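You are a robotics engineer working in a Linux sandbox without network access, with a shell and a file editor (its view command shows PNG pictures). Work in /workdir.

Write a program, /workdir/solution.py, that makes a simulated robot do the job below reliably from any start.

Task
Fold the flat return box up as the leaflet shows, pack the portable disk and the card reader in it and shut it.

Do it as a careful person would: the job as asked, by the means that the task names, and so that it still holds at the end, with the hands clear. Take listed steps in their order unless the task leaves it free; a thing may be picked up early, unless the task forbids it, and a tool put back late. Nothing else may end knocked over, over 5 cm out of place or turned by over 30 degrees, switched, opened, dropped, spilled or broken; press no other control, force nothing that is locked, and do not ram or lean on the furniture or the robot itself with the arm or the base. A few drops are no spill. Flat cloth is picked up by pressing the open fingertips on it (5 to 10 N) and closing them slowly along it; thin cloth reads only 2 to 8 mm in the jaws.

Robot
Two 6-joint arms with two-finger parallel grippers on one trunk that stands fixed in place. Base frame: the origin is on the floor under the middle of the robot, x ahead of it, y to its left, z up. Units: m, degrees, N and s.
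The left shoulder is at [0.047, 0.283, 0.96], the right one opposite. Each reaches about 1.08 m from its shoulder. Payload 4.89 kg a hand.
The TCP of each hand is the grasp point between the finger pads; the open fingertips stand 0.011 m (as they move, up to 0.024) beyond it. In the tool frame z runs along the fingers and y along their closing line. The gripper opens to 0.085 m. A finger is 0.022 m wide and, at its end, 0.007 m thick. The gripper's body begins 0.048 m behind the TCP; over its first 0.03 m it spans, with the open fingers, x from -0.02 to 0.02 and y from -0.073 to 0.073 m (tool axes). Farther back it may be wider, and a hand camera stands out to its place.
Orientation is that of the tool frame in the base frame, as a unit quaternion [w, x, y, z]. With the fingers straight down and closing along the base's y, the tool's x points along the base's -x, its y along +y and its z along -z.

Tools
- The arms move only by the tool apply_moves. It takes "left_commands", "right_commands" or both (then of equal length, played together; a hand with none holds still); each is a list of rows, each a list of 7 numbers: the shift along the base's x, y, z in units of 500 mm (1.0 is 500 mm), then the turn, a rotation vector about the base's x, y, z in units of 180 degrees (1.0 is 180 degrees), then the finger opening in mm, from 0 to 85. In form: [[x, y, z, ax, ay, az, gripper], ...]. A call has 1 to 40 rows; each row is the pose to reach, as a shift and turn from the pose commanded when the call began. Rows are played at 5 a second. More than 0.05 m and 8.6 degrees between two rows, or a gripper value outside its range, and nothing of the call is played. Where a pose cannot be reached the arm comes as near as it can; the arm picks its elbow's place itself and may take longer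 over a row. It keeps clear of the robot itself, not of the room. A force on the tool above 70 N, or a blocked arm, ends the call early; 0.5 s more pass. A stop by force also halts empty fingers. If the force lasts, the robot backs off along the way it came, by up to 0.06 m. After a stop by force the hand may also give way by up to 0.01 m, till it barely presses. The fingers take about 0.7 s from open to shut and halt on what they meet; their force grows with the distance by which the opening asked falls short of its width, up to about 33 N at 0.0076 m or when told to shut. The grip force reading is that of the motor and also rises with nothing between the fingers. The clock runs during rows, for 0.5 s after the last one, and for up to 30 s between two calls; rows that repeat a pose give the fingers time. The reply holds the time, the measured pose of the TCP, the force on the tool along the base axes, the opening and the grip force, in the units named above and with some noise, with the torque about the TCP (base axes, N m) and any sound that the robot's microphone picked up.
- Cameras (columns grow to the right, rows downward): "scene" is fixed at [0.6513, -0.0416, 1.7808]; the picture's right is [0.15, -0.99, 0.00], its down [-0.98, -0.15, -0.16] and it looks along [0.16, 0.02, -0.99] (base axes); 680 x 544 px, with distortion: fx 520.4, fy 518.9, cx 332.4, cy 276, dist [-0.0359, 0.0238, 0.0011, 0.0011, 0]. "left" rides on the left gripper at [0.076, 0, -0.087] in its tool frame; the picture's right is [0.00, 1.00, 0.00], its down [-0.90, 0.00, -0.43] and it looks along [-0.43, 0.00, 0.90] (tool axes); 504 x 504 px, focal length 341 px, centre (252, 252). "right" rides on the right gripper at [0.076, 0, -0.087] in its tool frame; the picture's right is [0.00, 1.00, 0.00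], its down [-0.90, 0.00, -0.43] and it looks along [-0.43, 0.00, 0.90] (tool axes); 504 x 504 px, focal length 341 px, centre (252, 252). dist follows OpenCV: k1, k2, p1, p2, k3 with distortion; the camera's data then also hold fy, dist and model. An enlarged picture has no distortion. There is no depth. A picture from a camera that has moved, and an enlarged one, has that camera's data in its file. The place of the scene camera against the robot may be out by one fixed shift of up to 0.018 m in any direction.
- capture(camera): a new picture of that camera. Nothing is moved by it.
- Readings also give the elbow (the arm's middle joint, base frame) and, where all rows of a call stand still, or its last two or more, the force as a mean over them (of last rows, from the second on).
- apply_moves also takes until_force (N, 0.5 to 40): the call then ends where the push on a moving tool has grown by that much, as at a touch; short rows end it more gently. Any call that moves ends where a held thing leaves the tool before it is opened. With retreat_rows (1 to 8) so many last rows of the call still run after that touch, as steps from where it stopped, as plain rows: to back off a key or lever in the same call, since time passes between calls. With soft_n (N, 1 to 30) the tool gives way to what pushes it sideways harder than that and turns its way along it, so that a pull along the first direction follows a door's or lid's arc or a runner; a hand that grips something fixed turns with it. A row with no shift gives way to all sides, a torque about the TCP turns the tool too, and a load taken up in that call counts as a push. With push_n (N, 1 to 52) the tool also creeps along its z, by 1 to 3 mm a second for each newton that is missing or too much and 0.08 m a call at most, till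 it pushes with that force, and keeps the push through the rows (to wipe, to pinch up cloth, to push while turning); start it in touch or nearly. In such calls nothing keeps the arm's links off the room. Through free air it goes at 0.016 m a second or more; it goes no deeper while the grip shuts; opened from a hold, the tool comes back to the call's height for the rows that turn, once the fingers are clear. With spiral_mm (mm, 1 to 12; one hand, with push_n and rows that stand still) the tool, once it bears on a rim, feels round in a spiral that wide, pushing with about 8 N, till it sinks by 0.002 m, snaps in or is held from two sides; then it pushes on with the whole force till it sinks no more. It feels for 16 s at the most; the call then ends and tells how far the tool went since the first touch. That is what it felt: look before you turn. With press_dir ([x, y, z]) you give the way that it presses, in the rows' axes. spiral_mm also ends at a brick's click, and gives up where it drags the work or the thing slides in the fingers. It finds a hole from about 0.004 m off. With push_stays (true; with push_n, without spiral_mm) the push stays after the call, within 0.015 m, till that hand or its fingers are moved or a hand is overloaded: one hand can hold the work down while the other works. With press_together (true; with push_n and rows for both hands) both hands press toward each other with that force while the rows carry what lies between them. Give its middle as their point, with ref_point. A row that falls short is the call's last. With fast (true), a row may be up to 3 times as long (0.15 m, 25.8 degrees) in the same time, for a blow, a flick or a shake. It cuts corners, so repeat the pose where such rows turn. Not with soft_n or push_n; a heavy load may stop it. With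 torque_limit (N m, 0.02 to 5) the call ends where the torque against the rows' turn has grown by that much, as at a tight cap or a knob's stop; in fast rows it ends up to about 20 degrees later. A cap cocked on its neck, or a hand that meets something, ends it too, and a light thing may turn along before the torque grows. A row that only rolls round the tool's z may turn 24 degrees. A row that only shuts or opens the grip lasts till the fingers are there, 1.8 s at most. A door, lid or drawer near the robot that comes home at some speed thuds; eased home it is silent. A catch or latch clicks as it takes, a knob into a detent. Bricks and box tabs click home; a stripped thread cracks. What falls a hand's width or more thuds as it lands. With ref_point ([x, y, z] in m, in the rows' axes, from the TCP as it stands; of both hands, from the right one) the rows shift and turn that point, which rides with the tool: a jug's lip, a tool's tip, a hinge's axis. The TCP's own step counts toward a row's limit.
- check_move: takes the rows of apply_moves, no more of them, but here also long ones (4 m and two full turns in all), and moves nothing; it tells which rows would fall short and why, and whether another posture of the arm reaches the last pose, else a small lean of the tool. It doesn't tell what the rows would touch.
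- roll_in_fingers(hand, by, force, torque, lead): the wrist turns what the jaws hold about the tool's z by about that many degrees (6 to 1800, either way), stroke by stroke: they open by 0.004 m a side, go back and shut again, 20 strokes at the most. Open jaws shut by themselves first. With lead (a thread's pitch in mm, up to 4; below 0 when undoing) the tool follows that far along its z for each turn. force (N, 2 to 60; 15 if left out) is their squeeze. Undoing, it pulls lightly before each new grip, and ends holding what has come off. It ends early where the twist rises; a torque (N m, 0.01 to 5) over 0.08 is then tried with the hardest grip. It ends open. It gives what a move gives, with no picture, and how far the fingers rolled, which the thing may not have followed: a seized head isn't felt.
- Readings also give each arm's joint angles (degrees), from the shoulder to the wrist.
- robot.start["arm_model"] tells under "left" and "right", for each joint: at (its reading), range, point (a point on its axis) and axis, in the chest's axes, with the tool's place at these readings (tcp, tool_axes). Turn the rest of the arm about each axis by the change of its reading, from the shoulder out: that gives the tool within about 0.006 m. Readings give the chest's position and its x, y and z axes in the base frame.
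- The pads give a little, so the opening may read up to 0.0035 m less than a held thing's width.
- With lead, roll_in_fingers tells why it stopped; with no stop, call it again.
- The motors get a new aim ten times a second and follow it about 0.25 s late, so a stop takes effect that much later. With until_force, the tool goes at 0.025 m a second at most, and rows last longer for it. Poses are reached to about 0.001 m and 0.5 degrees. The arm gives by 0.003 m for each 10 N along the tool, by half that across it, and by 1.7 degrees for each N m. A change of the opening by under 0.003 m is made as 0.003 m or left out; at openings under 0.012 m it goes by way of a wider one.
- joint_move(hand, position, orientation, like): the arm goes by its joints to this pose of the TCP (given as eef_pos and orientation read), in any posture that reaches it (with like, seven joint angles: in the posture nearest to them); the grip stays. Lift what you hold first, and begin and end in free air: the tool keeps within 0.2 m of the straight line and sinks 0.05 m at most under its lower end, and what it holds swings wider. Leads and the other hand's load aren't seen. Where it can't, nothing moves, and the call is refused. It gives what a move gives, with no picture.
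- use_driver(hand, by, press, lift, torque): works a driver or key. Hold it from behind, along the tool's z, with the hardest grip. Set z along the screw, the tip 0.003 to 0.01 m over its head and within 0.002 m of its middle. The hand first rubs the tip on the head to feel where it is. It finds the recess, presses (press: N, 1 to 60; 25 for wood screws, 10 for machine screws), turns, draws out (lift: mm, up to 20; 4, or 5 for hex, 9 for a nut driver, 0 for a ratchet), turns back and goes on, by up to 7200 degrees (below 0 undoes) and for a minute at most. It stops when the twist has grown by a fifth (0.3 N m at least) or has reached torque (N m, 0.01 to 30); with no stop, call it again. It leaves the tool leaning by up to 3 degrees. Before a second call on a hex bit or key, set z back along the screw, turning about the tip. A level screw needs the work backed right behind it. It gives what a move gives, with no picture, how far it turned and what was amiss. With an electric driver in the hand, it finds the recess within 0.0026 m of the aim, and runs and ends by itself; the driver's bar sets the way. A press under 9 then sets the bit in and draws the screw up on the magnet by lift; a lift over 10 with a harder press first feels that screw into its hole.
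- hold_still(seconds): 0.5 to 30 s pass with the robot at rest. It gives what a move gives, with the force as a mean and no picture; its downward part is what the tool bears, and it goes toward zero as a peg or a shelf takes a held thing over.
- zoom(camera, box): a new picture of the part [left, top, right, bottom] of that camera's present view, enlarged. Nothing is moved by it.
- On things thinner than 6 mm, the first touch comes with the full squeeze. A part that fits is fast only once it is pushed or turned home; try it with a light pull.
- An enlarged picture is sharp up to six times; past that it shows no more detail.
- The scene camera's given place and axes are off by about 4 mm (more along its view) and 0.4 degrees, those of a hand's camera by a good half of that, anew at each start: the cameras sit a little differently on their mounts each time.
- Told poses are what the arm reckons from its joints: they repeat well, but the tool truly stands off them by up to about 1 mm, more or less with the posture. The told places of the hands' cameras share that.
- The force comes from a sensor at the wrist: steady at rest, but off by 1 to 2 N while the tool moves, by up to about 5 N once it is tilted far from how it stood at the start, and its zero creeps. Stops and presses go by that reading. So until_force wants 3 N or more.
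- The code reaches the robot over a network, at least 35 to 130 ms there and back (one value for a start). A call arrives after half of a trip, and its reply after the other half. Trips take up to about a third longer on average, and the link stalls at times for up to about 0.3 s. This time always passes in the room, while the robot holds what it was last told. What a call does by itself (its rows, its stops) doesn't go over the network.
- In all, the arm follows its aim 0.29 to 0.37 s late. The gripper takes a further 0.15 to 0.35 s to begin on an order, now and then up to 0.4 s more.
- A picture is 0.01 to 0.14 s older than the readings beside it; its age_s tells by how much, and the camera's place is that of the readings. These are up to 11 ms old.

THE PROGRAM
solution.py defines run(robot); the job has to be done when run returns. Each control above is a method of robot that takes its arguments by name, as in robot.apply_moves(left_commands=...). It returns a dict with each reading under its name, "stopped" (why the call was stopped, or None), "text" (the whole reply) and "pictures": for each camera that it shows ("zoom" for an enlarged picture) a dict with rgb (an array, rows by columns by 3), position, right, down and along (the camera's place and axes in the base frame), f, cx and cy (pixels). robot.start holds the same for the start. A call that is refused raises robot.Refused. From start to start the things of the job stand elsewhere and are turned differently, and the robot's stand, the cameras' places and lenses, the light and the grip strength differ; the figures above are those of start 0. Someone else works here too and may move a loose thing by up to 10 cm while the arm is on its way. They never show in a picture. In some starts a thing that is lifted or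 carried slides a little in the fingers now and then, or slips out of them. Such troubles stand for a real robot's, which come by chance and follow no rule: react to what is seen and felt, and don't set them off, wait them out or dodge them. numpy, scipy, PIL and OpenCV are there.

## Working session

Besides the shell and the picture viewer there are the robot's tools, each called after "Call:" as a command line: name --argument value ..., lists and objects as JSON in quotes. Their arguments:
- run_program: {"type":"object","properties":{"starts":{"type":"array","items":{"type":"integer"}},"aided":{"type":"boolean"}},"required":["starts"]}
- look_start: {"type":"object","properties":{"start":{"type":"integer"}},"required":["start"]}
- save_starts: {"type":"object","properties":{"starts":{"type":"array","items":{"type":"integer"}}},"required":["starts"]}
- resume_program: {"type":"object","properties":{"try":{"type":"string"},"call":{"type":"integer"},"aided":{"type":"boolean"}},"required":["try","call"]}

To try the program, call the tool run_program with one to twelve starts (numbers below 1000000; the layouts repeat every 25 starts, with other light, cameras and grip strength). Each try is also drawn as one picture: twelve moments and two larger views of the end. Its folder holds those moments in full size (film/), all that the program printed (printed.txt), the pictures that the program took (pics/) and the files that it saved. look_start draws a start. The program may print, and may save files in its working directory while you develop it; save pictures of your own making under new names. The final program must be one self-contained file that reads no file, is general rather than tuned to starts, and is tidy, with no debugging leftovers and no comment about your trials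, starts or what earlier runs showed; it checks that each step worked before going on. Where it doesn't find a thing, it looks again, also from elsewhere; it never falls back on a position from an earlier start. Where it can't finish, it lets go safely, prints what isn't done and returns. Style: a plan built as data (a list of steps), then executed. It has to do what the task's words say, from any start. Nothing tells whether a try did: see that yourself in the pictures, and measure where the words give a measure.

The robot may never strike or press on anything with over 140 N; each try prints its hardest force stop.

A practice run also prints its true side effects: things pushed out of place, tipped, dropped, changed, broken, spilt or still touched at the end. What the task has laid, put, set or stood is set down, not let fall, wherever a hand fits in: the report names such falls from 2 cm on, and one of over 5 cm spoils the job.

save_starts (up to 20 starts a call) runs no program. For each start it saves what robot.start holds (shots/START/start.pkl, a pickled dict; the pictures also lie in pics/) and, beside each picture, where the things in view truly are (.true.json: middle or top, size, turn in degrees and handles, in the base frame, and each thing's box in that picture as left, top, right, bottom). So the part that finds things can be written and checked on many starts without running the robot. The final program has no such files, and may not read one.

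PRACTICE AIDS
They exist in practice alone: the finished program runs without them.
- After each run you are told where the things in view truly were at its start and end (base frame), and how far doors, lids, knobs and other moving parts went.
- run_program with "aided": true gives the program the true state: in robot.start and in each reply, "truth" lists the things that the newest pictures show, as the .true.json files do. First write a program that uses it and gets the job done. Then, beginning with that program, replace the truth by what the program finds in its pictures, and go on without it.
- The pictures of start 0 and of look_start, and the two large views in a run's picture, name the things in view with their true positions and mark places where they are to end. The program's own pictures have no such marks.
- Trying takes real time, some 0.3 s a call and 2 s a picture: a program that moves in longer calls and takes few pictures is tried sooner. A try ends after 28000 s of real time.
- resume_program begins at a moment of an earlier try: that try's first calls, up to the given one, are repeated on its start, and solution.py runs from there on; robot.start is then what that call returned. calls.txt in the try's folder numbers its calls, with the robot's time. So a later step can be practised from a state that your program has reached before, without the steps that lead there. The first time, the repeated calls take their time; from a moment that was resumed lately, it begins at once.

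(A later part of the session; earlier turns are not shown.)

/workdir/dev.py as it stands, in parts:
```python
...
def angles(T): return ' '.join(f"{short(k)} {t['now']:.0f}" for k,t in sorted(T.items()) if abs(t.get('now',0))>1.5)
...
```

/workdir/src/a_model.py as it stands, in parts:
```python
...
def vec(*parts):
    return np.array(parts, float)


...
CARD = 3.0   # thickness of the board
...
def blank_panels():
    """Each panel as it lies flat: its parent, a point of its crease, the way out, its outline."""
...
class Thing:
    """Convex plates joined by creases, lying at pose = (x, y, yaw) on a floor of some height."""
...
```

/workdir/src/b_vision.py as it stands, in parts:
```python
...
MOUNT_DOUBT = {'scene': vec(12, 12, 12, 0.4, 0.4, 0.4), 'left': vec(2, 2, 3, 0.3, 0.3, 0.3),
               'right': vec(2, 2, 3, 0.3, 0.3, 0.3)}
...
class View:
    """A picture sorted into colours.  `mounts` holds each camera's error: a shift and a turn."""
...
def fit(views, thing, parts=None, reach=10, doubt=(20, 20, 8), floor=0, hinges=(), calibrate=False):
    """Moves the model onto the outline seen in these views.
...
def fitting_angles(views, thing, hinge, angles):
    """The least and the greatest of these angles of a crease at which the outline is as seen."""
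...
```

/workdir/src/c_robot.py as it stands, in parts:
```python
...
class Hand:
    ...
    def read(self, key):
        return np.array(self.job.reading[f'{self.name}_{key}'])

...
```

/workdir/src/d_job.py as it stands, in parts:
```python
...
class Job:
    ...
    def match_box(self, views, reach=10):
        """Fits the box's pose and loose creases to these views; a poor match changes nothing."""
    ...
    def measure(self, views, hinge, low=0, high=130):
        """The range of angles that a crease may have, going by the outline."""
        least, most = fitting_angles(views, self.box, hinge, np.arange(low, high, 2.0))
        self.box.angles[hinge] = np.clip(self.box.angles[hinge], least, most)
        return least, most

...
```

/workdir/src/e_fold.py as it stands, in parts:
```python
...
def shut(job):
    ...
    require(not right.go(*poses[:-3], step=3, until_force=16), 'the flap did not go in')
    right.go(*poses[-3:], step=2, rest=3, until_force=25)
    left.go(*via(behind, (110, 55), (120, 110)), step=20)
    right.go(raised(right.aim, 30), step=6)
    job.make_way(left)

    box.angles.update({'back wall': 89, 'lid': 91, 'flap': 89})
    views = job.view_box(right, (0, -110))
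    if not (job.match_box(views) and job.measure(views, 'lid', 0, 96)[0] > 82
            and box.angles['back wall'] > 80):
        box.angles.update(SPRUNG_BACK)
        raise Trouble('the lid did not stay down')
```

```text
truly, at the start (base frame, m): flat return box middle [0.78, 0.157, 0.741], turned 17.0 degrees; portable disk middle [0.759, -0.179, 0.748], turned -176.0 degrees; flat return box inside top [0.779, 0.159, 0.743], turned 17.0 degrees; card reader middle [1.009, -0.125, 0.748], turned -66.0 degrees; flat return box left lid wing middle [0.616, 0.32, 0.741], turned to 0.0 degrees (shut 90.0, open 0.0); flat return box lid middle [0.72, 0.349, 0.741], turned to 0.0 degrees (shut 90.0, open 0.0); flat return box lid flap middle [0.692, 0.438, 0.741], turned to 0.0 degrees (shut 90.0, open 0.0); flat return box left back ear middle [0.636, 0.22, 0.741], turned to 0.0 degrees (shut 90.0, open 0.0); flat return box back wall middle [0.749, 0.256, 0.741], turned to -0.0 degrees (shut 90.0, open 0.0); flat return box right lid wing middle [0.821, 0.384, 0.741], turned to 0.0 degrees (shut 90.0, open 0.0); flat return box left side middle [0.667, 0.122, 0.741], turned to 0.0 degrees (shut 90.0, open 0.0); flat return box right back ear middle [0.862, 0.29, 0.741], turned to 0.0 degrees (shut 90.0, open 0.0); flat return box right side middle [0.892, 0.192, 0.741], turned to 0.0 degrees (shut 90.0, open 0.0); flat return box left front ear middle [0.698, 0.024, 0.741], turned to -0.0 degrees (shut 90.0, open 0.0); flat return box front wall middle [0.81, 0.058, 0.741], turned to -0.0 degrees (shut 90.0, open 0.0)
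truly, at the end (base frame, m): flat return box middle [0.744, 0.122, 0.741], turned 0.0 degrees; portable disk middle [0.791, 0.129, 0.751], turned 96.0 degrees; flat return box inside top [0.744, 0.124, 0.743], turned 0.0 degrees; card reader middle [0.718, 0.125, 0.751], turned -90.0 degrees; laser pickup middle [0.678, 0.75, 0.745], turned -80.0 degrees; flat return box left back ear middle [0.681, 0.196, 0.768], turned to 89.6 degrees (shut 90.0, open 0.0); flat return box left front ear middle [0.681, 0.049, 0.768], turned to 89.6 degrees (shut 90.0, open 0.0); spindle platter middle [0.778, 0.73, 0.745], turned -90.0 degrees; flat return box wall top middle [0.744, 0.049, 0.795], turned to 86.4 degrees (shut 90.0, open 0.0); flat return box back wall middle [0.744, 0.199, 0.768], turned to 89.6 degrees (shut 90.0, open 0.0); flat return box front wall middle [0.744, 0.045, 0.768], turned to 89.5 degrees (shut 90.0, open 0.0); flat return box inner wall middle [0.744, 0.053, 0.769], turned to 92.8 degrees (shut 90.0, open 0.0); flat return box lid flap middle [0.744, 0.056, 0.771], turned to 89.1 degrees (shut 90.0, open 0.0); flat return box left lid wing middle [0.656, 0.125, 0.773], turned to 88.0 degrees (shut 90.0, open 0.0); flat return box left side middle [0.652, 0.122, 0.768], turned to 89.3 degrees (shut 90.0, open 0.0)
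truly, parts that move: flat return box left lid wing turns from 90 (shut) to 0 (open) degrees: 0 at the start, 0 to 166.3 on the way, 88 at the end; flat return box lid turns from 90 (shut) to 0 (open) degrees: 0 at the start, -0.2 to 91 on the way, 91 at the end; flat return box lid flap turns from 90 (shut) to 0 (open) degrees: 0 at the start, 0 to 128.3 on the way, 89.1 at the end; flat return box left back ear turns from 90 (shut) to 0 (open) degrees: 0 at the start, -78.9 to 90.1 on the way, 89.6 at the end; flat return box back wall turns from 90 (shut) to 0 (open) degrees: -0 at the start, -1.1 to 90.5 on the way, 89.6 at the end; flat return box right lid wing turns from 90 (shut) to 0 (open) degrees: 0 at the start, 0 to 166.5 on the way, 88 at the end; flat return box left side turns from 90 (shut) to 0 (open) degrees: 0 at the start, 0 to 161.8 on the way, 89.3 at the end; flat return box right back ear turns from 90 (shut) to 0 (open) degrees: 0 at the start, -78.2 to 90.1 on the way, 89.6 at the end
Done.

start 3002: the program ran to its end; ended at 757 s after 278 calls; force stops 0; side effects: none; picture: runs/066_start3002/film.png
truly, at the start (base frame, m): flat return box middle [0.764, 0.176, 0.741], turned -10.0 degrees; portable disk middle [0.844, -0.197, 0.748], turned -48.0 degrees; flat return box inside top [0.765, 0.178, 0.743], turned -10.0 degrees; card reader middle [0.714, -0.075, 0.748], turned -108.0 degrees; flat return box left side middle [0.648, 0.196, 0.741], turned to -0.0 degrees (shut 90.0, open 0.0); flat return box left back ear middle [0.665, 0.297, 0.741], turned to 0.0 degrees (shut 90.0, open 0.0); flat return box left front ear middle [0.631, 0.095, 0.741], turned to -0.0 degrees (shut 90.0, open 0.0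); flat return box left lid wing middle [0.693, 0.396, 0.741], turned to 0.0 degrees (shut 90.0, open 0.0); flat return box back wall middle [0.782, 0.278, 0.741], turned to -0.0 degrees (shut 90.0, open 0.0); flat return box front wall middle [0.747, 0.074, 0.741], turned to -0.0 degrees (shut 90.0, open 0.0); flat return box wall top middle [0.742, 0.045, 0.741], turned to -0.0 degrees (shut 90.0, open 0.0); flat return box inner wall middle [0.737, 0.016, 0.741], turned to -0.0 degrees (shut 90.0, open 0.0); flat return box lid middle [0.799, 0.374, 0.741], turned to 0.0 degrees (shut 90.0, open 0.0)
truly, at the end (base frame, m): flat return box middle [0.743, 0.123, 0.741], turned 0.0 degrees; portable disk middle [0.79, 0.129, 0.751], turned 92.0 degrees; flat return box inside top [0.743, 0.125, 0.743], turned 0.0 degrees; card reader middle [0.718, 0.125, 0.751], turned 91.0 degrees; flat return box left back ear middle [0.68, 0.196, 0.768], turned to 89.6 degrees (shut 90.0, open 0.0); flat return box left front ear middle [0.681, 0.049, 0.768], turned to 89.6 degrees (shut 90.0, open 0.0); flat return box wall top middle [0.743, 0.05, 0.795], turned to 87.6 degrees (shut 90.0, open 0.0); flat return box back wall middle [0.743, 0.2, 0.768], turned to 90.0 degrees (shut 90.0, open 0.0); flat return box front wall middle [0.743, 0.046, 0.768], turned to 89.5 degrees (shut 90.0, open 0.0); flat return box inner wall middle [0.743, 0.053, 0.769], turned to 91.6 degrees (shut 90.0, open 0.0); flat return box lid flap middle [0.743, 0.057, 0.768], turned to 88.4 degrees (shut 90.0, open 0.0); flat return box left lid wing middle [0.655, 0.125, 0.772], turned to 88.0 degrees (shut 90.0, open 0.0); flat return box left side middle [0.651, 0.123, 0.768], turned to 89.5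 degrees (shut 90.0, open 0.0)
truly, parts that move: flat return box left side turns from 90 (shut) to 0 (open) degrees: -0 at the start, -0 to 161.8 on the way, 89.5 at the end; flat return box left back ear turns from 90 (shut) to 0 (open) degrees: 0 at the start, -78.8 to 90.1 on the way, 89.6 at the end; flat return box left front ear turns from 90 (shut) to 0 (open) degrees: -0 at the start, -78.9 to 90.1 on the way, 89.6 at the end; flat return box left lid wing turns from 90 (shut) to 0 (open) degrees: 0 at the start, 0 to 166.4 on the way, 88 at the end; flat return box back wall turns from 90 (shut) to 0 (open) degrees: -0 at the start, -1 to 90.5 on the way, 90 at the end; flat return box front wall turns from 90 (shut) to 0 (open) degrees: -0 at the start, -0 to 90.6 on the way, 89.5 at the end; flat return box wall top turns from 90 (shut) to 0 (open) degrees: -0 at the start, -0 to 89.2 on the way, 87.6 at the end; flat return box inner wall turns from 90 (shut) to 0 (open) degrees: -0 at the start, -0.2 to 125.1 on the way, 91.6 at the end
Done.

start 3005: the program ran to its end; ended at 723 s after 275 calls; force stops 0; side effects: none; picture: runs/066_start3005/film.png
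truly, at the start (base frame, m): flat return box middle [0.839, 0.11, 0.741], turned 26.0 degrees; portable disk middle [0.703, -0.127, 0.748], turned -49.0 degrees; flat return box inside top [0.838, 0.112, 0.743], turned 26.0 degrees; card reader middle [0.882, -0.159, 0.748], turned -65.0 degrees; flat return box left lid wing middle [0.653, 0.247, 0.741], turned to 0.0 degrees (shut 90.0, open 0.0); flat return box left back ear middle [0.688, 0.151, 0.741], turned to 0.0 degrees (shut 90.0, open 0.0); flat return box lid flap middle [0.71, 0.375, 0.741], turned to 0.0 degrees (shut 90.0, open 0.0); flat return box lid middle [0.751, 0.291, 0.741], turned to 0.0 degrees (shut 90.0, open 0.0); flat return box left front ear middle [0.777, -0.034, 0.741], turned to -0.0 degrees (shut 90.0, open 0.0); flat return box back wall middle [0.794, 0.203, 0.741], turned to -0.0 degrees (shut 90.0, open 0.0); flat return box left side middle [0.732, 0.058, 0.741], turned to -0.0 degrees (shut 90.0, open 0.0)
truly, at the end (base frame, m): flat return box middle [0.744, 0.124, 0.741], turned 0.0 degrees; portable disk middle [0.794, 0.127, 0.751], turned -85.0 degrees; flat return box inside top [0.744, 0.126, 0.743], turned 0.0 degrees; card reader middle [0.722, 0.128, 0.751], turned -90.0 degrees; flat return box left back ear middle [0.681, 0.198, 0.768], turned to 89.4 degrees (shut 90.0, open 0.0); flat return box left front ear middle [0.681, 0.051, 0.768], turned to 89.6 degrees (shut 90.0, open 0.0); flat return box wall top middle [0.744, 0.051, 0.795], turned to 86.4 degrees (shut 90.0, open 0.0); flat return box back wall middle [0.743, 0.202, 0.768], turned to 87.5 degrees (shut 90.0, open 0.0); flat return box front wall middle [0.744, 0.048, 0.768], turned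 to 89.5 degrees (shut 90.0, open 0.0); flat return box inner wall middle [0.744, 0.055, 0.769], turned to 92.8 degrees (shut 90.0, open 0.0); flat return box lid flap middle [0.744, 0.059, 0.775], turned to 88.1 degrees (shut 90.0, open 0.0); flat return box left lid wing middle [0.656, 0.128, 0.776], turned to 88.0 degrees (shut 90.0, open 0.0); flat return box left side middle [0.652, 0.124, 0.768], turned to 89.5 degrees (shut 90.0, open 0.0)
truly, parts that move: flat return box left lid wing turns from 90 (shut) to 0 (open) degrees: 0 at the start, 0 to 165.9 on the way, 88 at the end; flat return box left back ear turns from 90 (shut) to 0 (open) degrees: 0 at the start, -78.8 to 90.1 on the way, 89.4 at the end; flat return box lid flap turns from 90 (shut) to 0 (open) degrees: 0 at the start, 0 to 130.2 on the way, 88.1 at the end; flat return box lid turns from 90 (shut) to 0 (open) degrees: 0 at the start, -0.2 to 91.5 on the way, 91.5 at the end; flat return box left front ear turns from 90 (shut) to 0 (open) degrees: -0 at the start, -78.8 to 90.2 on the way, 89.6 at the end; flat return box back wall turns from 90 (shut) to 0 (open) degrees: -0 at the start, -1 to 90.5 on the way, 87.5 at the end; flat return box left side turns from 90 (shut) to 0 (open) degrees: -0 at the start, -0 to 161.4 on the way, 89.5 at the end; flat return box right lid wing turns from 90 (shut) to 0 (open) degrees: 0 at the start, 0 to 168.6 on the way, 88.3 at the end
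Done.

start 3009: the program ran to its end; ended at 778 s after 308 calls; force stops 0; side effects: none; picture: runs/066_start3009/film.png
truly, at the start (base frame, m): flat return box middle [0.827, 0.224, 0.741], turned -2.0 degrees; portable disk middle [0.829, -0.18, 0.748], turned -21.0 degrees; flat return box inside top [0.827, 0.226, 0.743], turned -2.0 degrees; card reader middle [0.813, -0.044, 0.748], turned -60.0 degrees; flat return box left side middle [0.709, 0.228, 0.741], turned to 0.0 degrees (shut 90.0, open 0.0); flat return box left back ear middle [0.712, 0.33, 0.741], turned to 0.0 degrees (shut 90.0, open 0.0); flat return box left front ear middle [0.706, 0.125, 0.741], turned to -0.0 degrees (shut 90.0, open 0.0); flat return box left lid wing middle [0.726, 0.432, 0.741], turned to 0.0 degrees (shut 90.0, open 0.0); flat return box back wall middle [0.83, 0.327, 0.741], turned to -0.0 degrees (shut 90.0, open 0.0); flat return box front wall middle [0.824, 0.121, 0.741], turned to -0.0 degrees (shut 90.0, open 0.0); flat return box lid middle [0.833, 0.425, 0.741], turned to 0.0 degrees (shut 90.0, open 0.0); flat return box wall top middle [0.823, 0.091, 0.741], turned to -0.0 degrees (shut 90.0, open 0.0); flat return box inner wall middle [0.822, 0.061, 0.741], turned to -0.0 degrees (shut 90.0, open 0.0)
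truly, at the end (base frame, m): flat return box middle [0.769, 0.123, 0.741], turned 0.0 degrees; portable disk middle [0.816, 0.13, 0.751], turned -83.0 degrees; flat return box inside top [0.769, 0.125, 0.743], turned 0.0 degrees; card reader middle [0.745, 0.126, 0.751], turned -89.0 degrees; flat return box left back ear middle [0.706, 0.196, 0.768], turned to 89.6 degrees (shut 90.0, open 0.0); flat return box left front ear middle [0.707, 0.05, 0.768], turned to 89.6 degrees (shut 90.0, open 0.0); flat return box wall top middle [0.769, 0.05, 0.795], turned to 84.6 degrees (shut 90.0, open 0.0); flat return box back wall middle [0.768, 0.2, 0.768], turned to 89.2 degrees (shut 90.0, open 0.0); flat return box front wall middle [0.769, 0.047, 0.768], turned to 89.5 degrees (shut 90.0, open 0.0); flat return box inner wall middle [0.769, 0.054, 0.769], turned to 94.6 degrees (shut 90.0, open 0.0); flat return box lid flap middle [0.769, 0.058, 0.771], turned to 88.6 degrees (shut 90.0, open 0.0)
truly, parts that move: flat return box left side turns from 90 (shut) to 0 (open) degrees: 0 at the start, 0 to 161.8 on the way, 89.5 at the end; flat return box left back ear turns from 90 (shut) to 0 (open) degrees: 0 at the start, -78.8 to 90.1 on the way, 89.6 at the end; flat return box left front ear turns from 90 (shut) to 0 (open) degrees: -0 at the start, -78.8 to 90.1 on the way, 89.6 at the end; flat return box left lid wing turns from 90 (shut) to 0 (open) degrees: 0 at the start, 0 to 165 on the way, 88 at the end; flat return box back wall turns from 90 (shut) to 0 (open) degrees: -0 at the start, -1 to 90.5 on the way, 89.2 at the end; flat return box front wall turns from 90 (shut) to 0 (open) degrees: -0 at the start, -0 to 90.5 on the way, 89.5 at the end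; flat return box lid turns from 90 (shut) to 0 (open) degrees: 0 at the start, -0.2 to 91.5 on the way, 91.5 at the end; flat return box wall top turns from 90 (shut) to 0 (open) degrees: -0 at the start, -0 to 86.3 on the way, 84.6 at the end
Could not pack the card reader: stopped in row 9 (right hand): the held thing left the tool; the commanded pose is now the measured one.
Could not pack the card reader: stopped in row 6 (right hand): the held thing left the tool; the commanded pose is now the measured one.
Done.

start 3010: the program ran to its end; ended at 800 s after 308 calls; force stops 0; side effects: none; picture: runs/066_start3010/film.png
truly, at the start (base frame, m): flat return box middle [0.845, 0.191, 0.741], turned 14.0 degrees; portable disk middle [0.672, -0.184, 0.748], turned -106.0 degrees; flat return box inside top [0.844, 0.192, 0.743], turned 14.0 degrees; card reader middle [0.808, -0.078, 0.748], turned -69.0 degrees; flat return box left back ear middle [0.705, 0.262, 0.741], turned to 0.0 degrees (shut 90.0, open 0.0); flat return box left side middle [0.73, 0.162, 0.741], turned to 0.0 degrees (shut 90.0, open 0.0); flat return box left lid wing middle [0.691, 0.363, 0.741], turned to 0.0 degrees (shut 90.0, open 0.0); flat return box left front ear middle [0.755, 0.063, 0.741], turned to -0.0 degrees (shut 90.0, open 0.0); flat return box back wall middle [0.82, 0.291, 0.741], turned to -0.0 degrees (shut 90.0, open 0.0); flat return box lid middle [0.796, 0.386, 0.741], turned to 0.0 degrees (shut 90.0, open 0.0); flat return box lid flap middle [0.773, 0.477, 0.741], turned to 0.0 degrees (shut 90.0, open 0.0)
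truly, at the end (base frame, m): flat return box middle [0.743, 0.125, 0.741], turned 0.0 degrees; portable disk middle [0.791, 0.128, 0.751], turned 92.0 degrees; flat return box inside top [0.743, 0.127, 0.743], turned 0.0 degrees; card reader middle [0.719, 0.128, 0.751], turned -90.0 degrees; laser pickup middle [0.678, 0.75, 0.745], turned -80.0 degrees; flat return box left back ear middle [0.681, 0.198, 0.768], turned to 89.7 degrees (shut 90.0, open 0.0); flat return box left front ear middle [0.681, 0.052, 0.768], turned to 89.6 degrees (shut 90.0, open 0.0); spindle platter middle [0.778, 0.73, 0.745], turned -90.0 degrees; flat return box wall top middle [0.743, 0.052, 0.795], turned to 86.1 degrees (shut 90.0, open 0.0); flat return box back wall middle [0.743, 0.202, 0.768], turned to 90.1 degrees (shut 90.0, open 0.0); flat return box front wall middle [0.743, 0.048, 0.768], turned to 89.5 degrees (shut 90.0, open 0.0); flat return box inner wall middle [0.743, 0.056, 0.769], turned to 93.1 degrees (shut 90.0, open 0.0); flat return box lid flap middle [0.743, 0.059, 0.768], turned to 88.7 degrees (shut 90.0, open 0.0); flat return box left lid wing middle [0.655, 0.127, 0.772], turned to 88.0 degrees (shut 90.0, open 0.0); flat return box left side middle [0.651, 0.125, 0.768], turned to 89.6 degrees (shut 90.0, open 0.0); flat return box right back ear middle [0.805, 0.199, 0.768], turned to 89.7 degrees (shut 90.0, open 0.0)
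truly, parts that move: flat return box left back ear turns from 90 (shut) to 0 (open) degrees: 0 at the start, -78.8 to 90.1 on the way, 89.7 at the end; flat return box left side turns from 90 (shut) to 0 (open) degrees: 0 at the start, 0 to 161.6 on the way, 89.6 at the end; flat return box left lid wing turns from 90 (shut) to 0 (open) degrees: 0 at the start, 0 to 166.8 on the way, 88 at the end; flat return box left front ear turns from 90 (shut) to 0 (open) degrees: -0 at the start, -78.9 to 90.1 on the way, 89.6 at the end; flat return box back wall turns from 90 (shut) to 0 (open) degrees: -0 at the start, -0.9 to 90.5 on the way, 90.1 at the end; flat return box lid turns from 90 (shut) to 0 (open) degrees: 0 at the start, -0.2 to 91.5 on the way, 91.5 at the end; flat return box lid flap turns from 90 (shut) to 0 (open) degrees: 0 at the start, 0 to 129.9 on the way, 88.7 at the end; flat return box right lid wing turns from 90 (shut) to 0 (open) degrees: 0 at the start, 0 to 167.3 on the way, 88 at the end
Could not fold up the near side: the left side fell back.
Could not pack the portable disk: stopped in row 15 (right hand): the held thing left the tool; the commanded pose is now the measured one.
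Done.

start 3015: the program ran to its end; ended at 741 s after 281 calls; force stops 0; side effects: none; picture: runs/066_start3015/film.png
truly, at the start (base frame, m): flat return box middle [0.75, 0.15, 0.741], turned -6.0 degrees; portable disk middle [0.728, -0.127, 0.748], turned -137.0 degrees; flat return box inside top [0.75, 0.152, 0.743], turned -6.0 degrees; card reader middle [0.963, -0.145, 0.748], turned -138.0 degrees; flat return box left lid wing middle [0.664, 0.365, 0.741], turned to 0.0 degrees (shut 90.0, open 0.0); flat return box left back ear middle [0.643, 0.265, 0.741], turned to 0.0 degrees (shut 90.0, open 0.0); flat return box lid middle [0.771, 0.351, 0.741], turned to 0.0 degrees (shut 90.0, open 0.0); flat return box back wall middle [0.761, 0.253, 0.741], turned to -0.0 degrees (shut 90.0, open 0.0); flat return box lid flap middle [0.78, 0.444, 0.741], turned to 0.0 degrees (shut 90.0, open 0.0); flat return box left side middle [0.632, 0.163, 0.741], turned to 0.0 degrees (shut 90.0, open 0.0); flat return box right lid wing middle [0.878, 0.343, 0.741], turned to 0.0 degrees (shut 90.0, open 0.0); flat return box right back ear middle [0.878, 0.24, 0.741], turned to 0.0 degrees (shut 90.0, open 0.0); flat return box inner wall middle [0.733, -0.011, 0.741], turned to -0.0 degrees (shut 90.0, open 0.0); flat return box left front ear middle [0.622, 0.061, 0.741], turned to -0.0 degrees (shut 90.0, open 0.0); flat return box right side middle [0.868, 0.138, 0.741], turned to 0.0 degrees (shut 90.0, open 0.0); flat return box front wall middle [0.739, 0.048, 0.741], turned to -0.0 degrees (shut 90.0, open 0.0)
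truly, at the end (base frame, m): flat return box middle [0.743, 0.125, 0.741], turned 0.0 degrees; portable disk middle [0.791, 0.127, 0.751], turned 96.0 degrees; flat return box inside top [0.743, 0.127, 0.743], turned 0.0 degrees; card reader middle [0.719, 0.127, 0.751], turned -89.0 degrees; laser pickup middle [0.678, 0.75, 0.745], turned -80.0 degrees; flat return box left back ear middle [0.681, 0.198, 0.768], turned to 89.7 degrees (shut 90.0, open 0.0); flat return box left front ear middle [0.681, 0.052, 0.768], turned to 89.6 degrees (shut 90.0, open 0.0); spindle platter middle [0.778, 0.73, 0.745], turned -90.0 degrees; flat return box wall top middle [0.743, 0.052, 0.795], turned to 87.1 degrees (shut 90.0, open 0.0); flat return box back wall middle [0.743, 0.202, 0.768], turned to 90.1 degrees (shut 90.0, open 0.0); flat return box front wall middle [0.743, 0.048, 0.768], turned to 89.5 degrees (shut 90.0, open 0.0); flat return box inner wall middle [0.743, 0.055, 0.769], turned to 92.1 degrees (shut 90.0, open 0.0); flat return box lid flap middle [0.743, 0.059, 0.769], turned to 89.0 degrees (shut 90.0, open 0.0); flat return box left lid wing middle [0.656, 0.127, 0.773], turned to 88.0 degrees (shut 90.0, open 0.0); flat return box left side middle [0.652, 0.125, 0.768], turned to 89.6 degrees (shut 90.0, open 0.0); flat return box right back ear middle [0.806, 0.199, 0.768], turned to 89.7 degrees (shut 90.0, open 0.0)
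truly, parts that move: flat return box left lid wing turns from 90 (shut) to 0 (open) degrees: 0 at the start, 0 to 165 on the way, 88 at the end; flat return box left back ear turns from 90 (shut) to 0 (open) degrees: 0 at the start, -78.9 to 90.1 on the way, 89.7 at the end; flat return box lid turns from 90 (shut) to 0 (open) degrees: 0 at the start, -0.2 to 91.2 on the way, 91.2 at the end; flat return box back wall turns from 90 (shut) to 0 (open) degrees: -0 at the start, -1 to 90.5 on the way, 90.1 at the end; flat return box lid flap turns from 90 (shut) to 0 (open) degrees: 0 at the start, 0 to 130.1 on the way, 89 at the end; flat return box left side turns from 90 (shut) to 0 (open) degrees: 0 at the start, 0 to 161.8 on the way, 89.6 at the end; flat return box right lid wing turns from 90 (shut) to 0 (open) degrees: 0 at the start, 0 to 168.1 on the way, 88.2 at the end; flat return box right back ear turns from 90 (shut) to 0 (open) degrees: 0 at the start, -78.2 to 90.1 on the way, 89.7 at the end
Done.
```

View /workdir/runs/066_start3022/film.png

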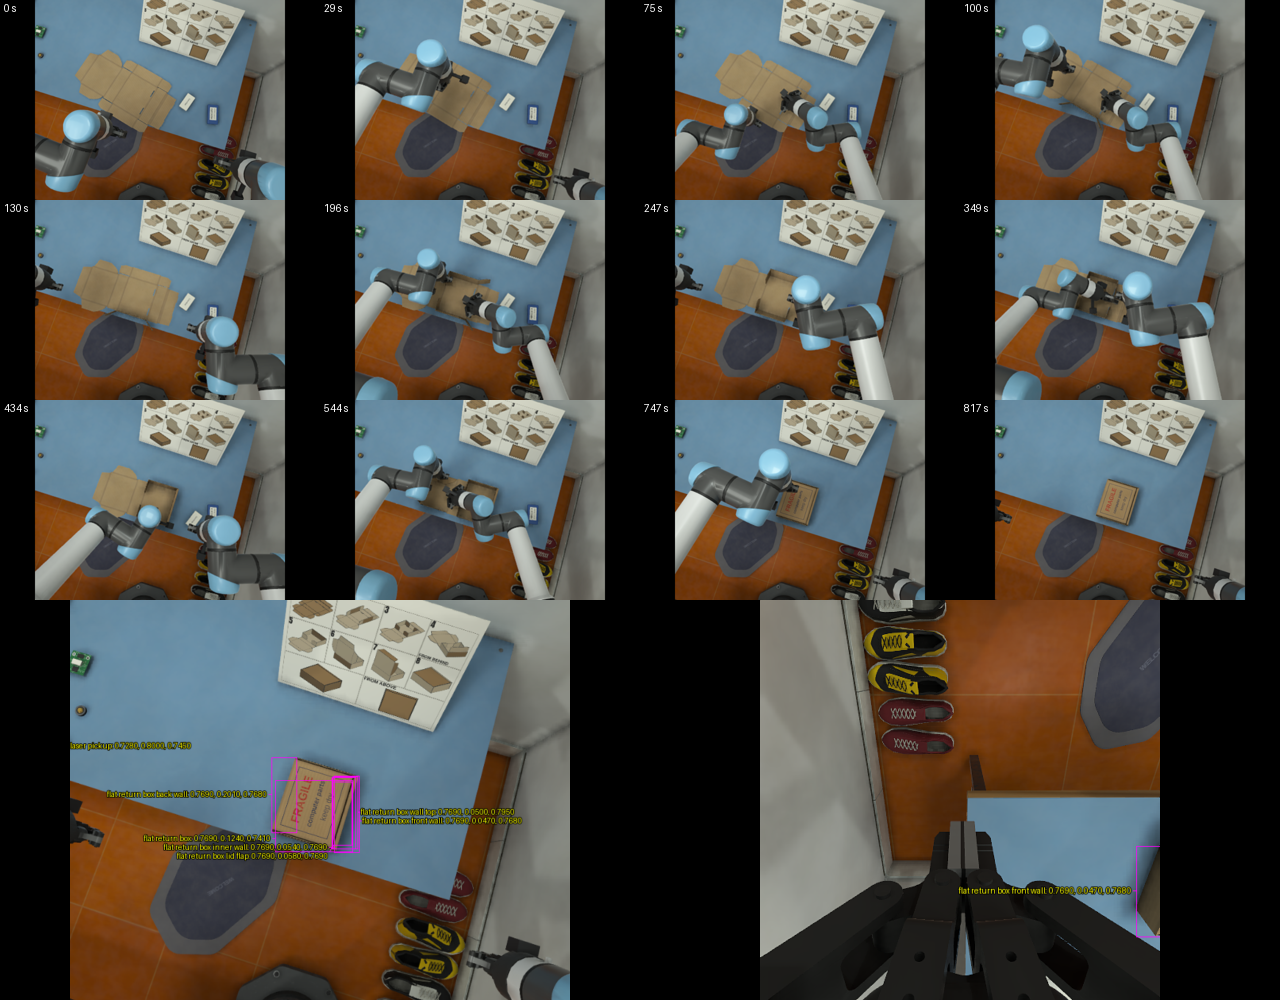

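```bash
cd /workdir && tail -56 runs/066_start3022/calls.txt | awk '{printf "%s:%s:%s  ",$1,$2,substr($4,1,3)}'; echo; python3 - <<'E'
from PIL import Image,ImageDraw
import glob,os
fs=sorted(glob.glob('runs/066_start3022/pics/*.png'))[-12:]
im=Image.new('RGB',(4*378,3*378))
for i,f in enumerate(fs):
    t=Image.open(f).convert('RGB').resize((378,378)); ImageDraw.Draw(t).text((4,4),os.path.basename(f),fill='yellow'); im.paste(t,(378*(i%4),378*(i//4)))
im.save('cmp_3022.png')
E
```

```text
255:654.6:cap  256:655.6:app  257:657.6:app  258:659.9:app  259:664.7:app  260:670.7:app  261:672.6:app  262:674.2:app  263:676.9:app  264:677.0:cap  265:680.9:app  266:685.7:app  267:689.0:app  268:691.8:app  269:691.9:cap  270:696.8:app  271:701.1:app  272:706.8:app  273:707.9:app  274:712.5:app  275:714.6:app  276:718.5:app  277:724.7:app  278:727.2:app  279:729.0:app  280:730.7:app  281:735.2:app  282:737.4:app  283:737.5:cap  284:740.0:app  285:743.2:app  286:746.5:app  287:746.6:cap  288:747.1:cap  289:750.1:app  290:754.1:app  291:758.9:app  292:762.2:app  293:765.7:app  294:765.8:cap  295:770.8:app  296:775.1:app  297:780.7:app  298:781.9:app  299:786.5:app  300:788.6:app  301:791.6:app  302:797.8:app  303:800.3:app  304:803.0:app  305:804.7:app  306:809.3:app  307:811.5:app  308:811.6:cap  309:813.8:app  310:817.0:app  
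```

View /workdir/cmp_3022.png

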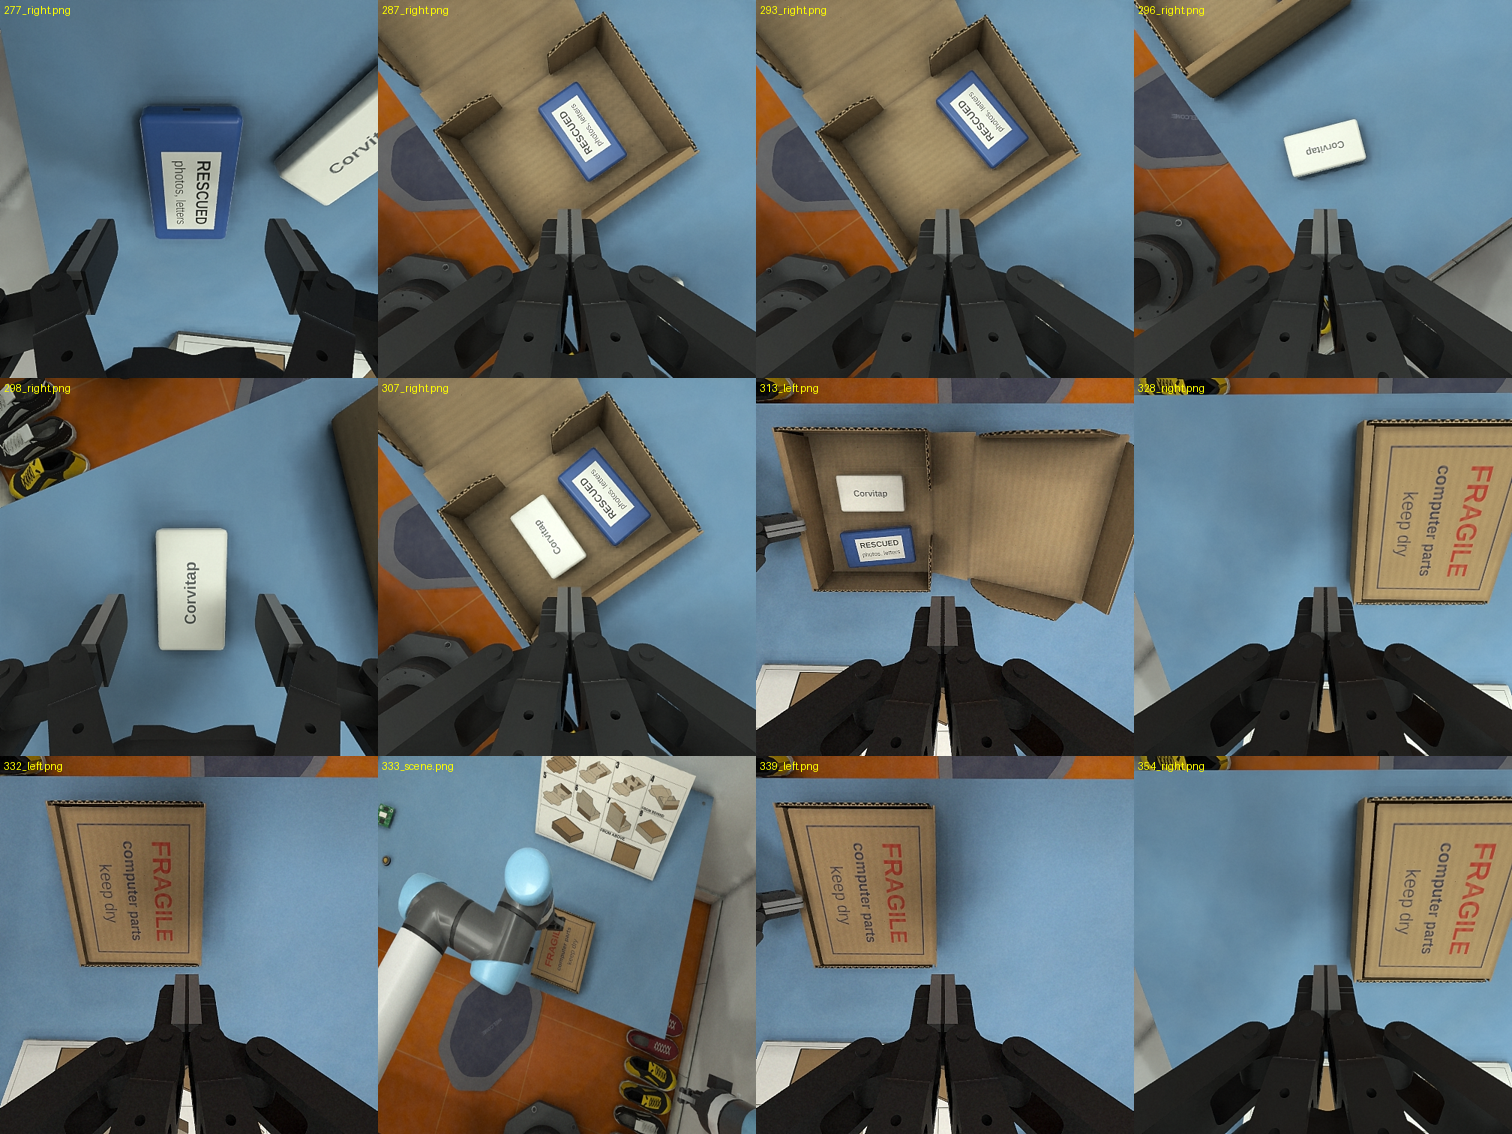

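```bash
cd /workdir && cat runs/066_start3022/pics/328_right.json | head -c 600; echo; ls runs/066_start3022; cat dry.py | head -40
```

```text
{"position": [0.6934, 0.0142, 1.0407], "right": [0.0051, 1.0, -0.0029], "down": [0.9028, -0.0033, 0.43], "along": [0.43, -0.0048, -0.9028], "f": 341.2, "cx": 252.0, "cy": 252.0, "age_s": 0.098}
calls.txt
film
film.png
pics
printed.txt
solution.py
"""kinematic dry run: dry.py starts..."""
import pickle,json,types,sys,glob,time
exec(''.join(open(f).read() for f in sorted(glob.glob('src/*.py'))))
np.set_printoptions(precision=0,suppress=True,linewidth=200)
V='v' in sys.argv; _tc=table_corner
class Fake:
    Refused=type('Refused',(Exception,),{})
    def __init__(s,d):
        s.start=d; s.r={k:v for k,v in d.items() if k!='pictures'}; s.t=0; s.pics=0; s.bad=[]; s.elbow=99
        s.arm={n:Arm(d['arm_model'][n],np.array(d['chest position'])) for n in('left','right')}
    def apply_moves(s,**k):
        n='left' if 'left_commands' in k else 'right'; rows=k[n+'_commands']; r=s.r=dict(s.r)
        p0=1000*np.array(r[n+'_eef_pos']); R0=Rotation.from_quat(np.roll(r[n+'_orientation'],-1)).as_matrix()
        q=np.array(r[n+'_joint angles'],float); last=(p0,R0); assert len(rows)<=40
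        for row in rows:
            p=p0+500*np.array(row[:3]); R=turn(180*np.array(row[3:6]),1)@R0
            assert np.linalg.norm(p-last[0])<50 and np.linalg.norm(turn_of(R@last[1].T))<8.6,(np.linalg.norm(p-last[0]),np.linalg.norm(turn_of(R@last[1].T))); last=p,R
            assert 0<=row[6]<=85
            j=s.arm[n].solve(Pose(p+24*R[:,2],R,0),q[Arm.JOINTS])
            if j is None: s.bad.append((n,(p+24*R[:,2]).round()))
            else: q[Arm.JOINTS]=j; s.elbow=min(s.elbow,j[2])
        s.t+=len(rows)*.2+.7
        r[n+'_eef_pos']=p/1000; r[n+'_orientation']=np.roll(Rotation.from_matrix(R).as_quat(),1); r[n+'_joint angles']=q; r[n+'_finger_gap']=rows[-1][6]/1000
        r['stopped']=None; r[n+'_contact_force']=[0,0,30*('push_n' in k)]; return r
def require(h,t):
    if not h and any(w in t for w in('meet','reach','stands')): print('      !!',t,sys._getframe(1).f_code.co_name,[(sys._getframe(i).f_code.co_name,sys._getframe(i).f_lineno) for i in(4,5)],round(ROOM[0]),*WHERE())
def WHERE():
    f=sys._getframe(2).f_locals
    if 'others' not in f: return ()
    a=f['self'].arm.balls(f['joints']); b=f['others']; D=np.linalg.norm(a[0][:,None]-b[0],axis=2)-a[1][:,None]-b[1]; i,j=np.unravel_index(D.argmin(),D.shape)
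    return f['self'].name,job.box.local(f['row'].tip),job.box.local(f['self'].other.tip),divmod(int(i),8),divmod(int(j),8)
def view(job,c): job.robot.pics+=1; return c
Job.view=view; Job.match_box=lambda *a,**k:True; Job.measure=lambda *a,**k:(90,90)
fit=lambda *a,**k:Fit(1,0); table_corner=lambda *a:EDGE
search=lambda v,t,y:(1,TRUE[t.name].copy())
ROOM=[1e3]; _rb=room_between; _ap=Hand.keep_apart
def ap(h,rows):
    global room_between
    def rb(a,b): r=_rb(a,b); ROOM[0]=min(ROOM[0],r); return r
    room_between=rb; _ap(h,rows); room_between=_rb
```

```bash
cd /workdir && cat > chk_shut.py <<'E'
import glob,json,sys
from PIL import Image
exec(''.join(open(f).read() for f in sorted(glob.glob('src/*.py'))))
np.set_printoptions(precision=1,suppress=True,linewidth=200)
def load(f,cam,mounts):
    d=json.load(open(f[:-4]+'.json')); d['rgb']=np.array(Image.open(f).convert('RGB')); return View(cam,d,mounts)
files=[sorted(glob.glob(r+'/pics/*right.png'))[-1] for r in sorted(glob.glob('runs/06[26]_*'))]+['runs/066_start3022/pics/328_right.png']
for f in files:
    m={c:np.zeros(6) for c in MOUNT_DOUBT}; v=load(f,'right',m)
    box=Thing('box','card',blank_panels(),CARD); box.floor=740
    for k in box.angles: box.angles[k]=89
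    box.angles.update({'back wall':89,'lid':91,'inner wall':92})
    box.pose=vec(v.position[0]+76,v.position[1]+110,0)
    r=fit([v],box,[p for p in box.panels if not p.endswith('ear')],10,doubt=(10,10,10/3),hinges=['back wall','flap','left wing','lid','right wing'])
    print(f[5:18],f[-13:-10],f'{r.share:.2f}',r.doubt,box.pose,vec(*[box.angles[h] for h in('back wall','lid','flap','left wing','right wing')]),fitting_angles([v],box,'lid',np.arange(0,96,2.)))
E
python3 chk_shut.py
```

```text
062_start2000 322 0.77 [0.3 0.3 0.2] [769.5 125.8  -0.1] [89.9 87.2 89.  89.  89. ] (np.float64(84.0), np.float64(94.0))
062_start2001 316 0.79 [0.3 0.3 0.2] [767.1 124.4   0.3] [91.7 85.9 89.  89.  89. ] (np.float64(82.0), np.float64(94.0))
062_start2003 317 0.98 [0.2 0.3 0.2] [742.5 125.8  -0. ] [88.5 87.5 89.  89.  88.5] (np.float64(84.0), np.float64(94.0))
062_start2004 317 0.77 [0.3 0.3 0.2] [770.1 123.4   0.5] [94.5 84.9 89.  89.  89. ] (np.float64(80.0), np.float64(94.0))
062_start2006 316 0.82 [0.3 0.3 0.2] [740.5 123.7  -0.4] [89.7 87.  89.  89.  89. ] (np.float64(84.0), np.float64(94.0))
062_start2007 336 0.97 [0.3 0.3 0.2] [771.  122.3   0.2] [87.  90.3 89.  89.  89. ] (np.float64(86.0), np.float64(94.0))
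062_start2008 347 0.92 [0.3 0.3 0.2] [767.3 124.1  -0.1] [86.8 88.1 89.  89.  88.5] (np.float64(86.0), np.float64(94.0))
062_start2012 330 0.98 [0.2 0.3 0.2] [743.5 125.3   0.4] [85.7 90.4 89.  89.  88.4] (np.float64(88.0), np.float64(94.0))
062_start2014 329 0.98 [0.2 0.3 0.2] [741.1 127.2   0.4] [88.2 87.8 89.  89.  88.4] (np.float64(86.0), np.float64(94.0))
062_start2016 327 0.82 [0.2 0.3 0.2] [772.6 122.6   0.5] [91.9 84.4 89.  89.  89. ] (np.float64(82.0), np.float64(94.0))
062_start2017 323 0.93 [0.3 0.3 0.2] [770.5 120.8  -0.1] [91.8 84.9 89.  89.  89. ] (np.float64(82.0), np.float64(94.0))
062_start2018 326 0.85 [0.3 0.3 0.2] [746.6 124.6  -0.1] [92.  86.7 89.  89.  88.2] (np.float64(82.0), np.float64(94.0))
066_start3002 322 0.77 [0.4 0.3 0.2] [743.5 123.9   0.2] [92.2 83.7 89.  89.  88.5] (np.float64(82.0), np.float64(94.0))
066_start3005 319 0.96 [0.3 0.3 0.2] [740.2 126.3   0.1] [87.1 89.  89.  89.  89. ] (np.float64(86.0), np.float64(94.0))
066_start3007 318 0.88 [0.2 0.3 0.2] [768.7 124.6   0.8] [92.4 85.3 89.  89.  89. ] (np.float64(80.0), np.float64(94.0))
066_start3008 324 0.96 [0.3 0.3 0.2] [767.9 121.9  -0.3] [90.1 86.8 89.  89.  89. ] (np.float64(84.0), np.float64(94.0))
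066_start3009 354 0.79 [0.3 0.3 0.2] [770.2 123.6   0.1] [90.5 85.7 89.  89.  89. ] (np.float64(82.0), np.float64(94.0))
066_start3010 353 0.79 [0.3 0.3 0.2] [740.9 123.    0.2] [91.1 85.8 89.  89.  89. ] (np.float64(82.0), np.float64(94.0))
066_start3012 359 0.82 [0.2 0.2 0.2] [737.4 126.8   0.2] [85.9 88.  89.  89.  88.6] (np.float64(86.0), np.float64(94.0))
066_start3015 324 0.86 [0.3 0.3 0.2] [744.3 126.3   0.1] [90.7 86.4 89.  89.  89. ] (np.float64(84.0), np.float64(94.0))
066_start3019 331 0.91 [0.3 0.3 0.2] [742.6 123.5   0. ] [92.  85.4 89.  89.  89. ] (np.float64(82.0), np.float64(94.0))
066_start3021 323 0.82 [0.2 0.3 0.2] [739.4 124.7   0.1] [91.4 86.  89.  89.  89. ] (np.float64(82.0), np.float64(94.0))
066_start3022 354 0.98 [0.2 0.3 0.2] [769.  125.1   0.1] [91.  87.1 89.  89.  89. ] (np.float64(84.0), np.float64(94.0))
066_start3023 328 0.99 [0.2 0.2 0.2] [744.8 126.   -0.1] [88.3 87.8 89.  89.  88.4] (np.float64(86.0), np.float64(94.0))
066_start3022 328 0.92 [0.2 0.3 0.2] [768.5 126.1  -0.1] [92.4 86.1 89.  89.  89. ] (np.float64(82.0), np.float64(94.0))
```

```bash
cd /workdir && python3 - <<'E'
s=open('src/e_fold.py').read()
old="""    if not (job.match_box(views) and job.measure(views, 'lid', 0, 96)[0] > 82
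            and box.angles['back wall'] > 80):
"""
new="""    if not (job.match_box(views) and box.angles['back wall'] > 80
            and box.angles['back wall'] + job.measure(views, 'lid', 0, 96)[0] > 168):
"""
assert old in s
open('src/e_fold.py','w').write(s.replace(old,new))
E
ls *.png | head -80; python3 - <<'E'
from PIL import Image,ImageDraw
import glob,os
fs=[]
for r,lo,n in (('066_start3010',6,4),('062_start2008',6,4)):
    fs+=sorted(glob.glob(f'runs/{r}/pics/*.png'))[10:14]
a=sorted(glob.glob('runs/066_start3012/pics/*.png')); print([os.path.basename(f)[:-4] for f in a])
fs+=a[29:33]
im=Image.new('RGB',(4*378,3*378))
for i,f in enumerate(fs):
    t=Image.open(f).convert('RGB').resize((378,378)); ImageDraw.Draw(t).text((4,4),f[14:18]+' '+os.path.basename(f),fill='yellow'); im.paste(t,(378*(i%4),378*(i//4)))
im.save('cmp_back.png')
E
```

```text
cmp_3022.png
cmp_end.png
['000_left', '000_right', '000_scene', '003_scene', '006_left', '011_left', '013_left', '016_left', '020_right', '022_right', '025_scene', '032_left', '049_left', '054_left', '062_left', '070_left', '084_left', '086_left', '094_left', '103_right', '110_right', '119_left', '126_left', '134_right', '147_right', '156_right', '187_left', '194_left', '201_left', '213_left', '215_left', '226_left', '232_left', '239_left', '252_left', '254_left', '265_left', '273_left', '283_left', '287_right', '289_right', '299_left', '302_right', '305_scene', '307_right', '309_right', '318_right', '325_right', '327_right', '329_right', '339_right', '344_left', '359_right']
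```

View /workdir/cmp_back.png

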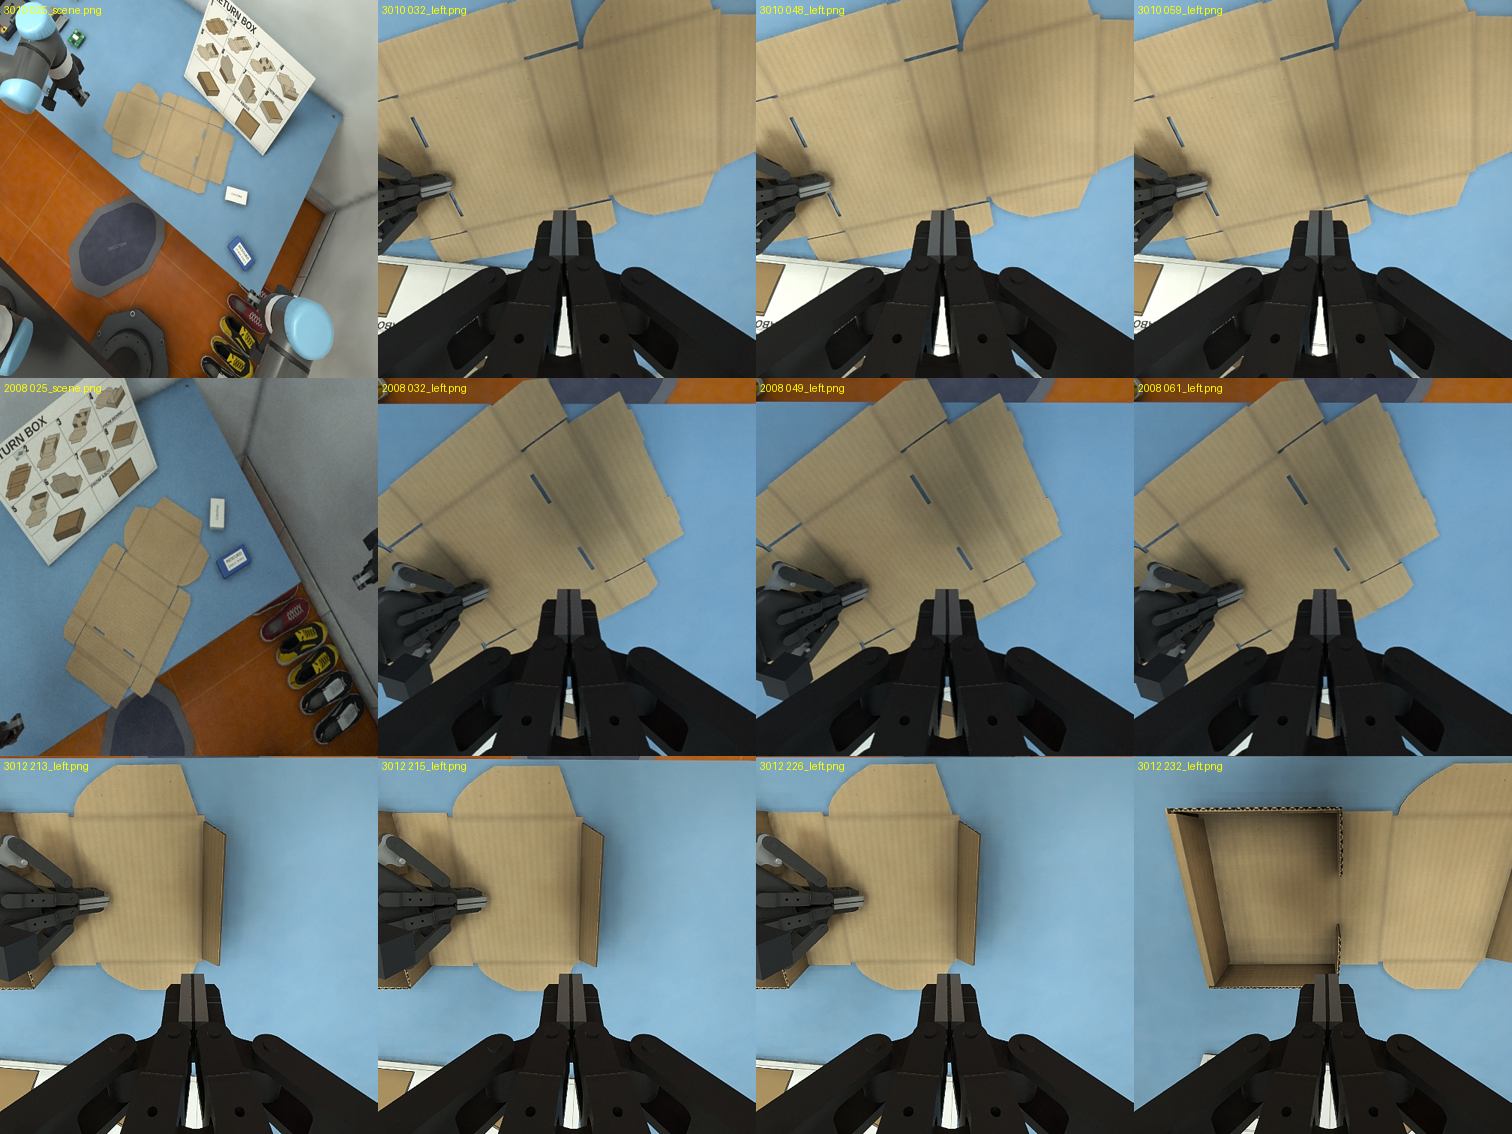

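```bash
cd /workdir && python3 build.py last=2 stop=0 loud=0
```

```text
(no output)
```

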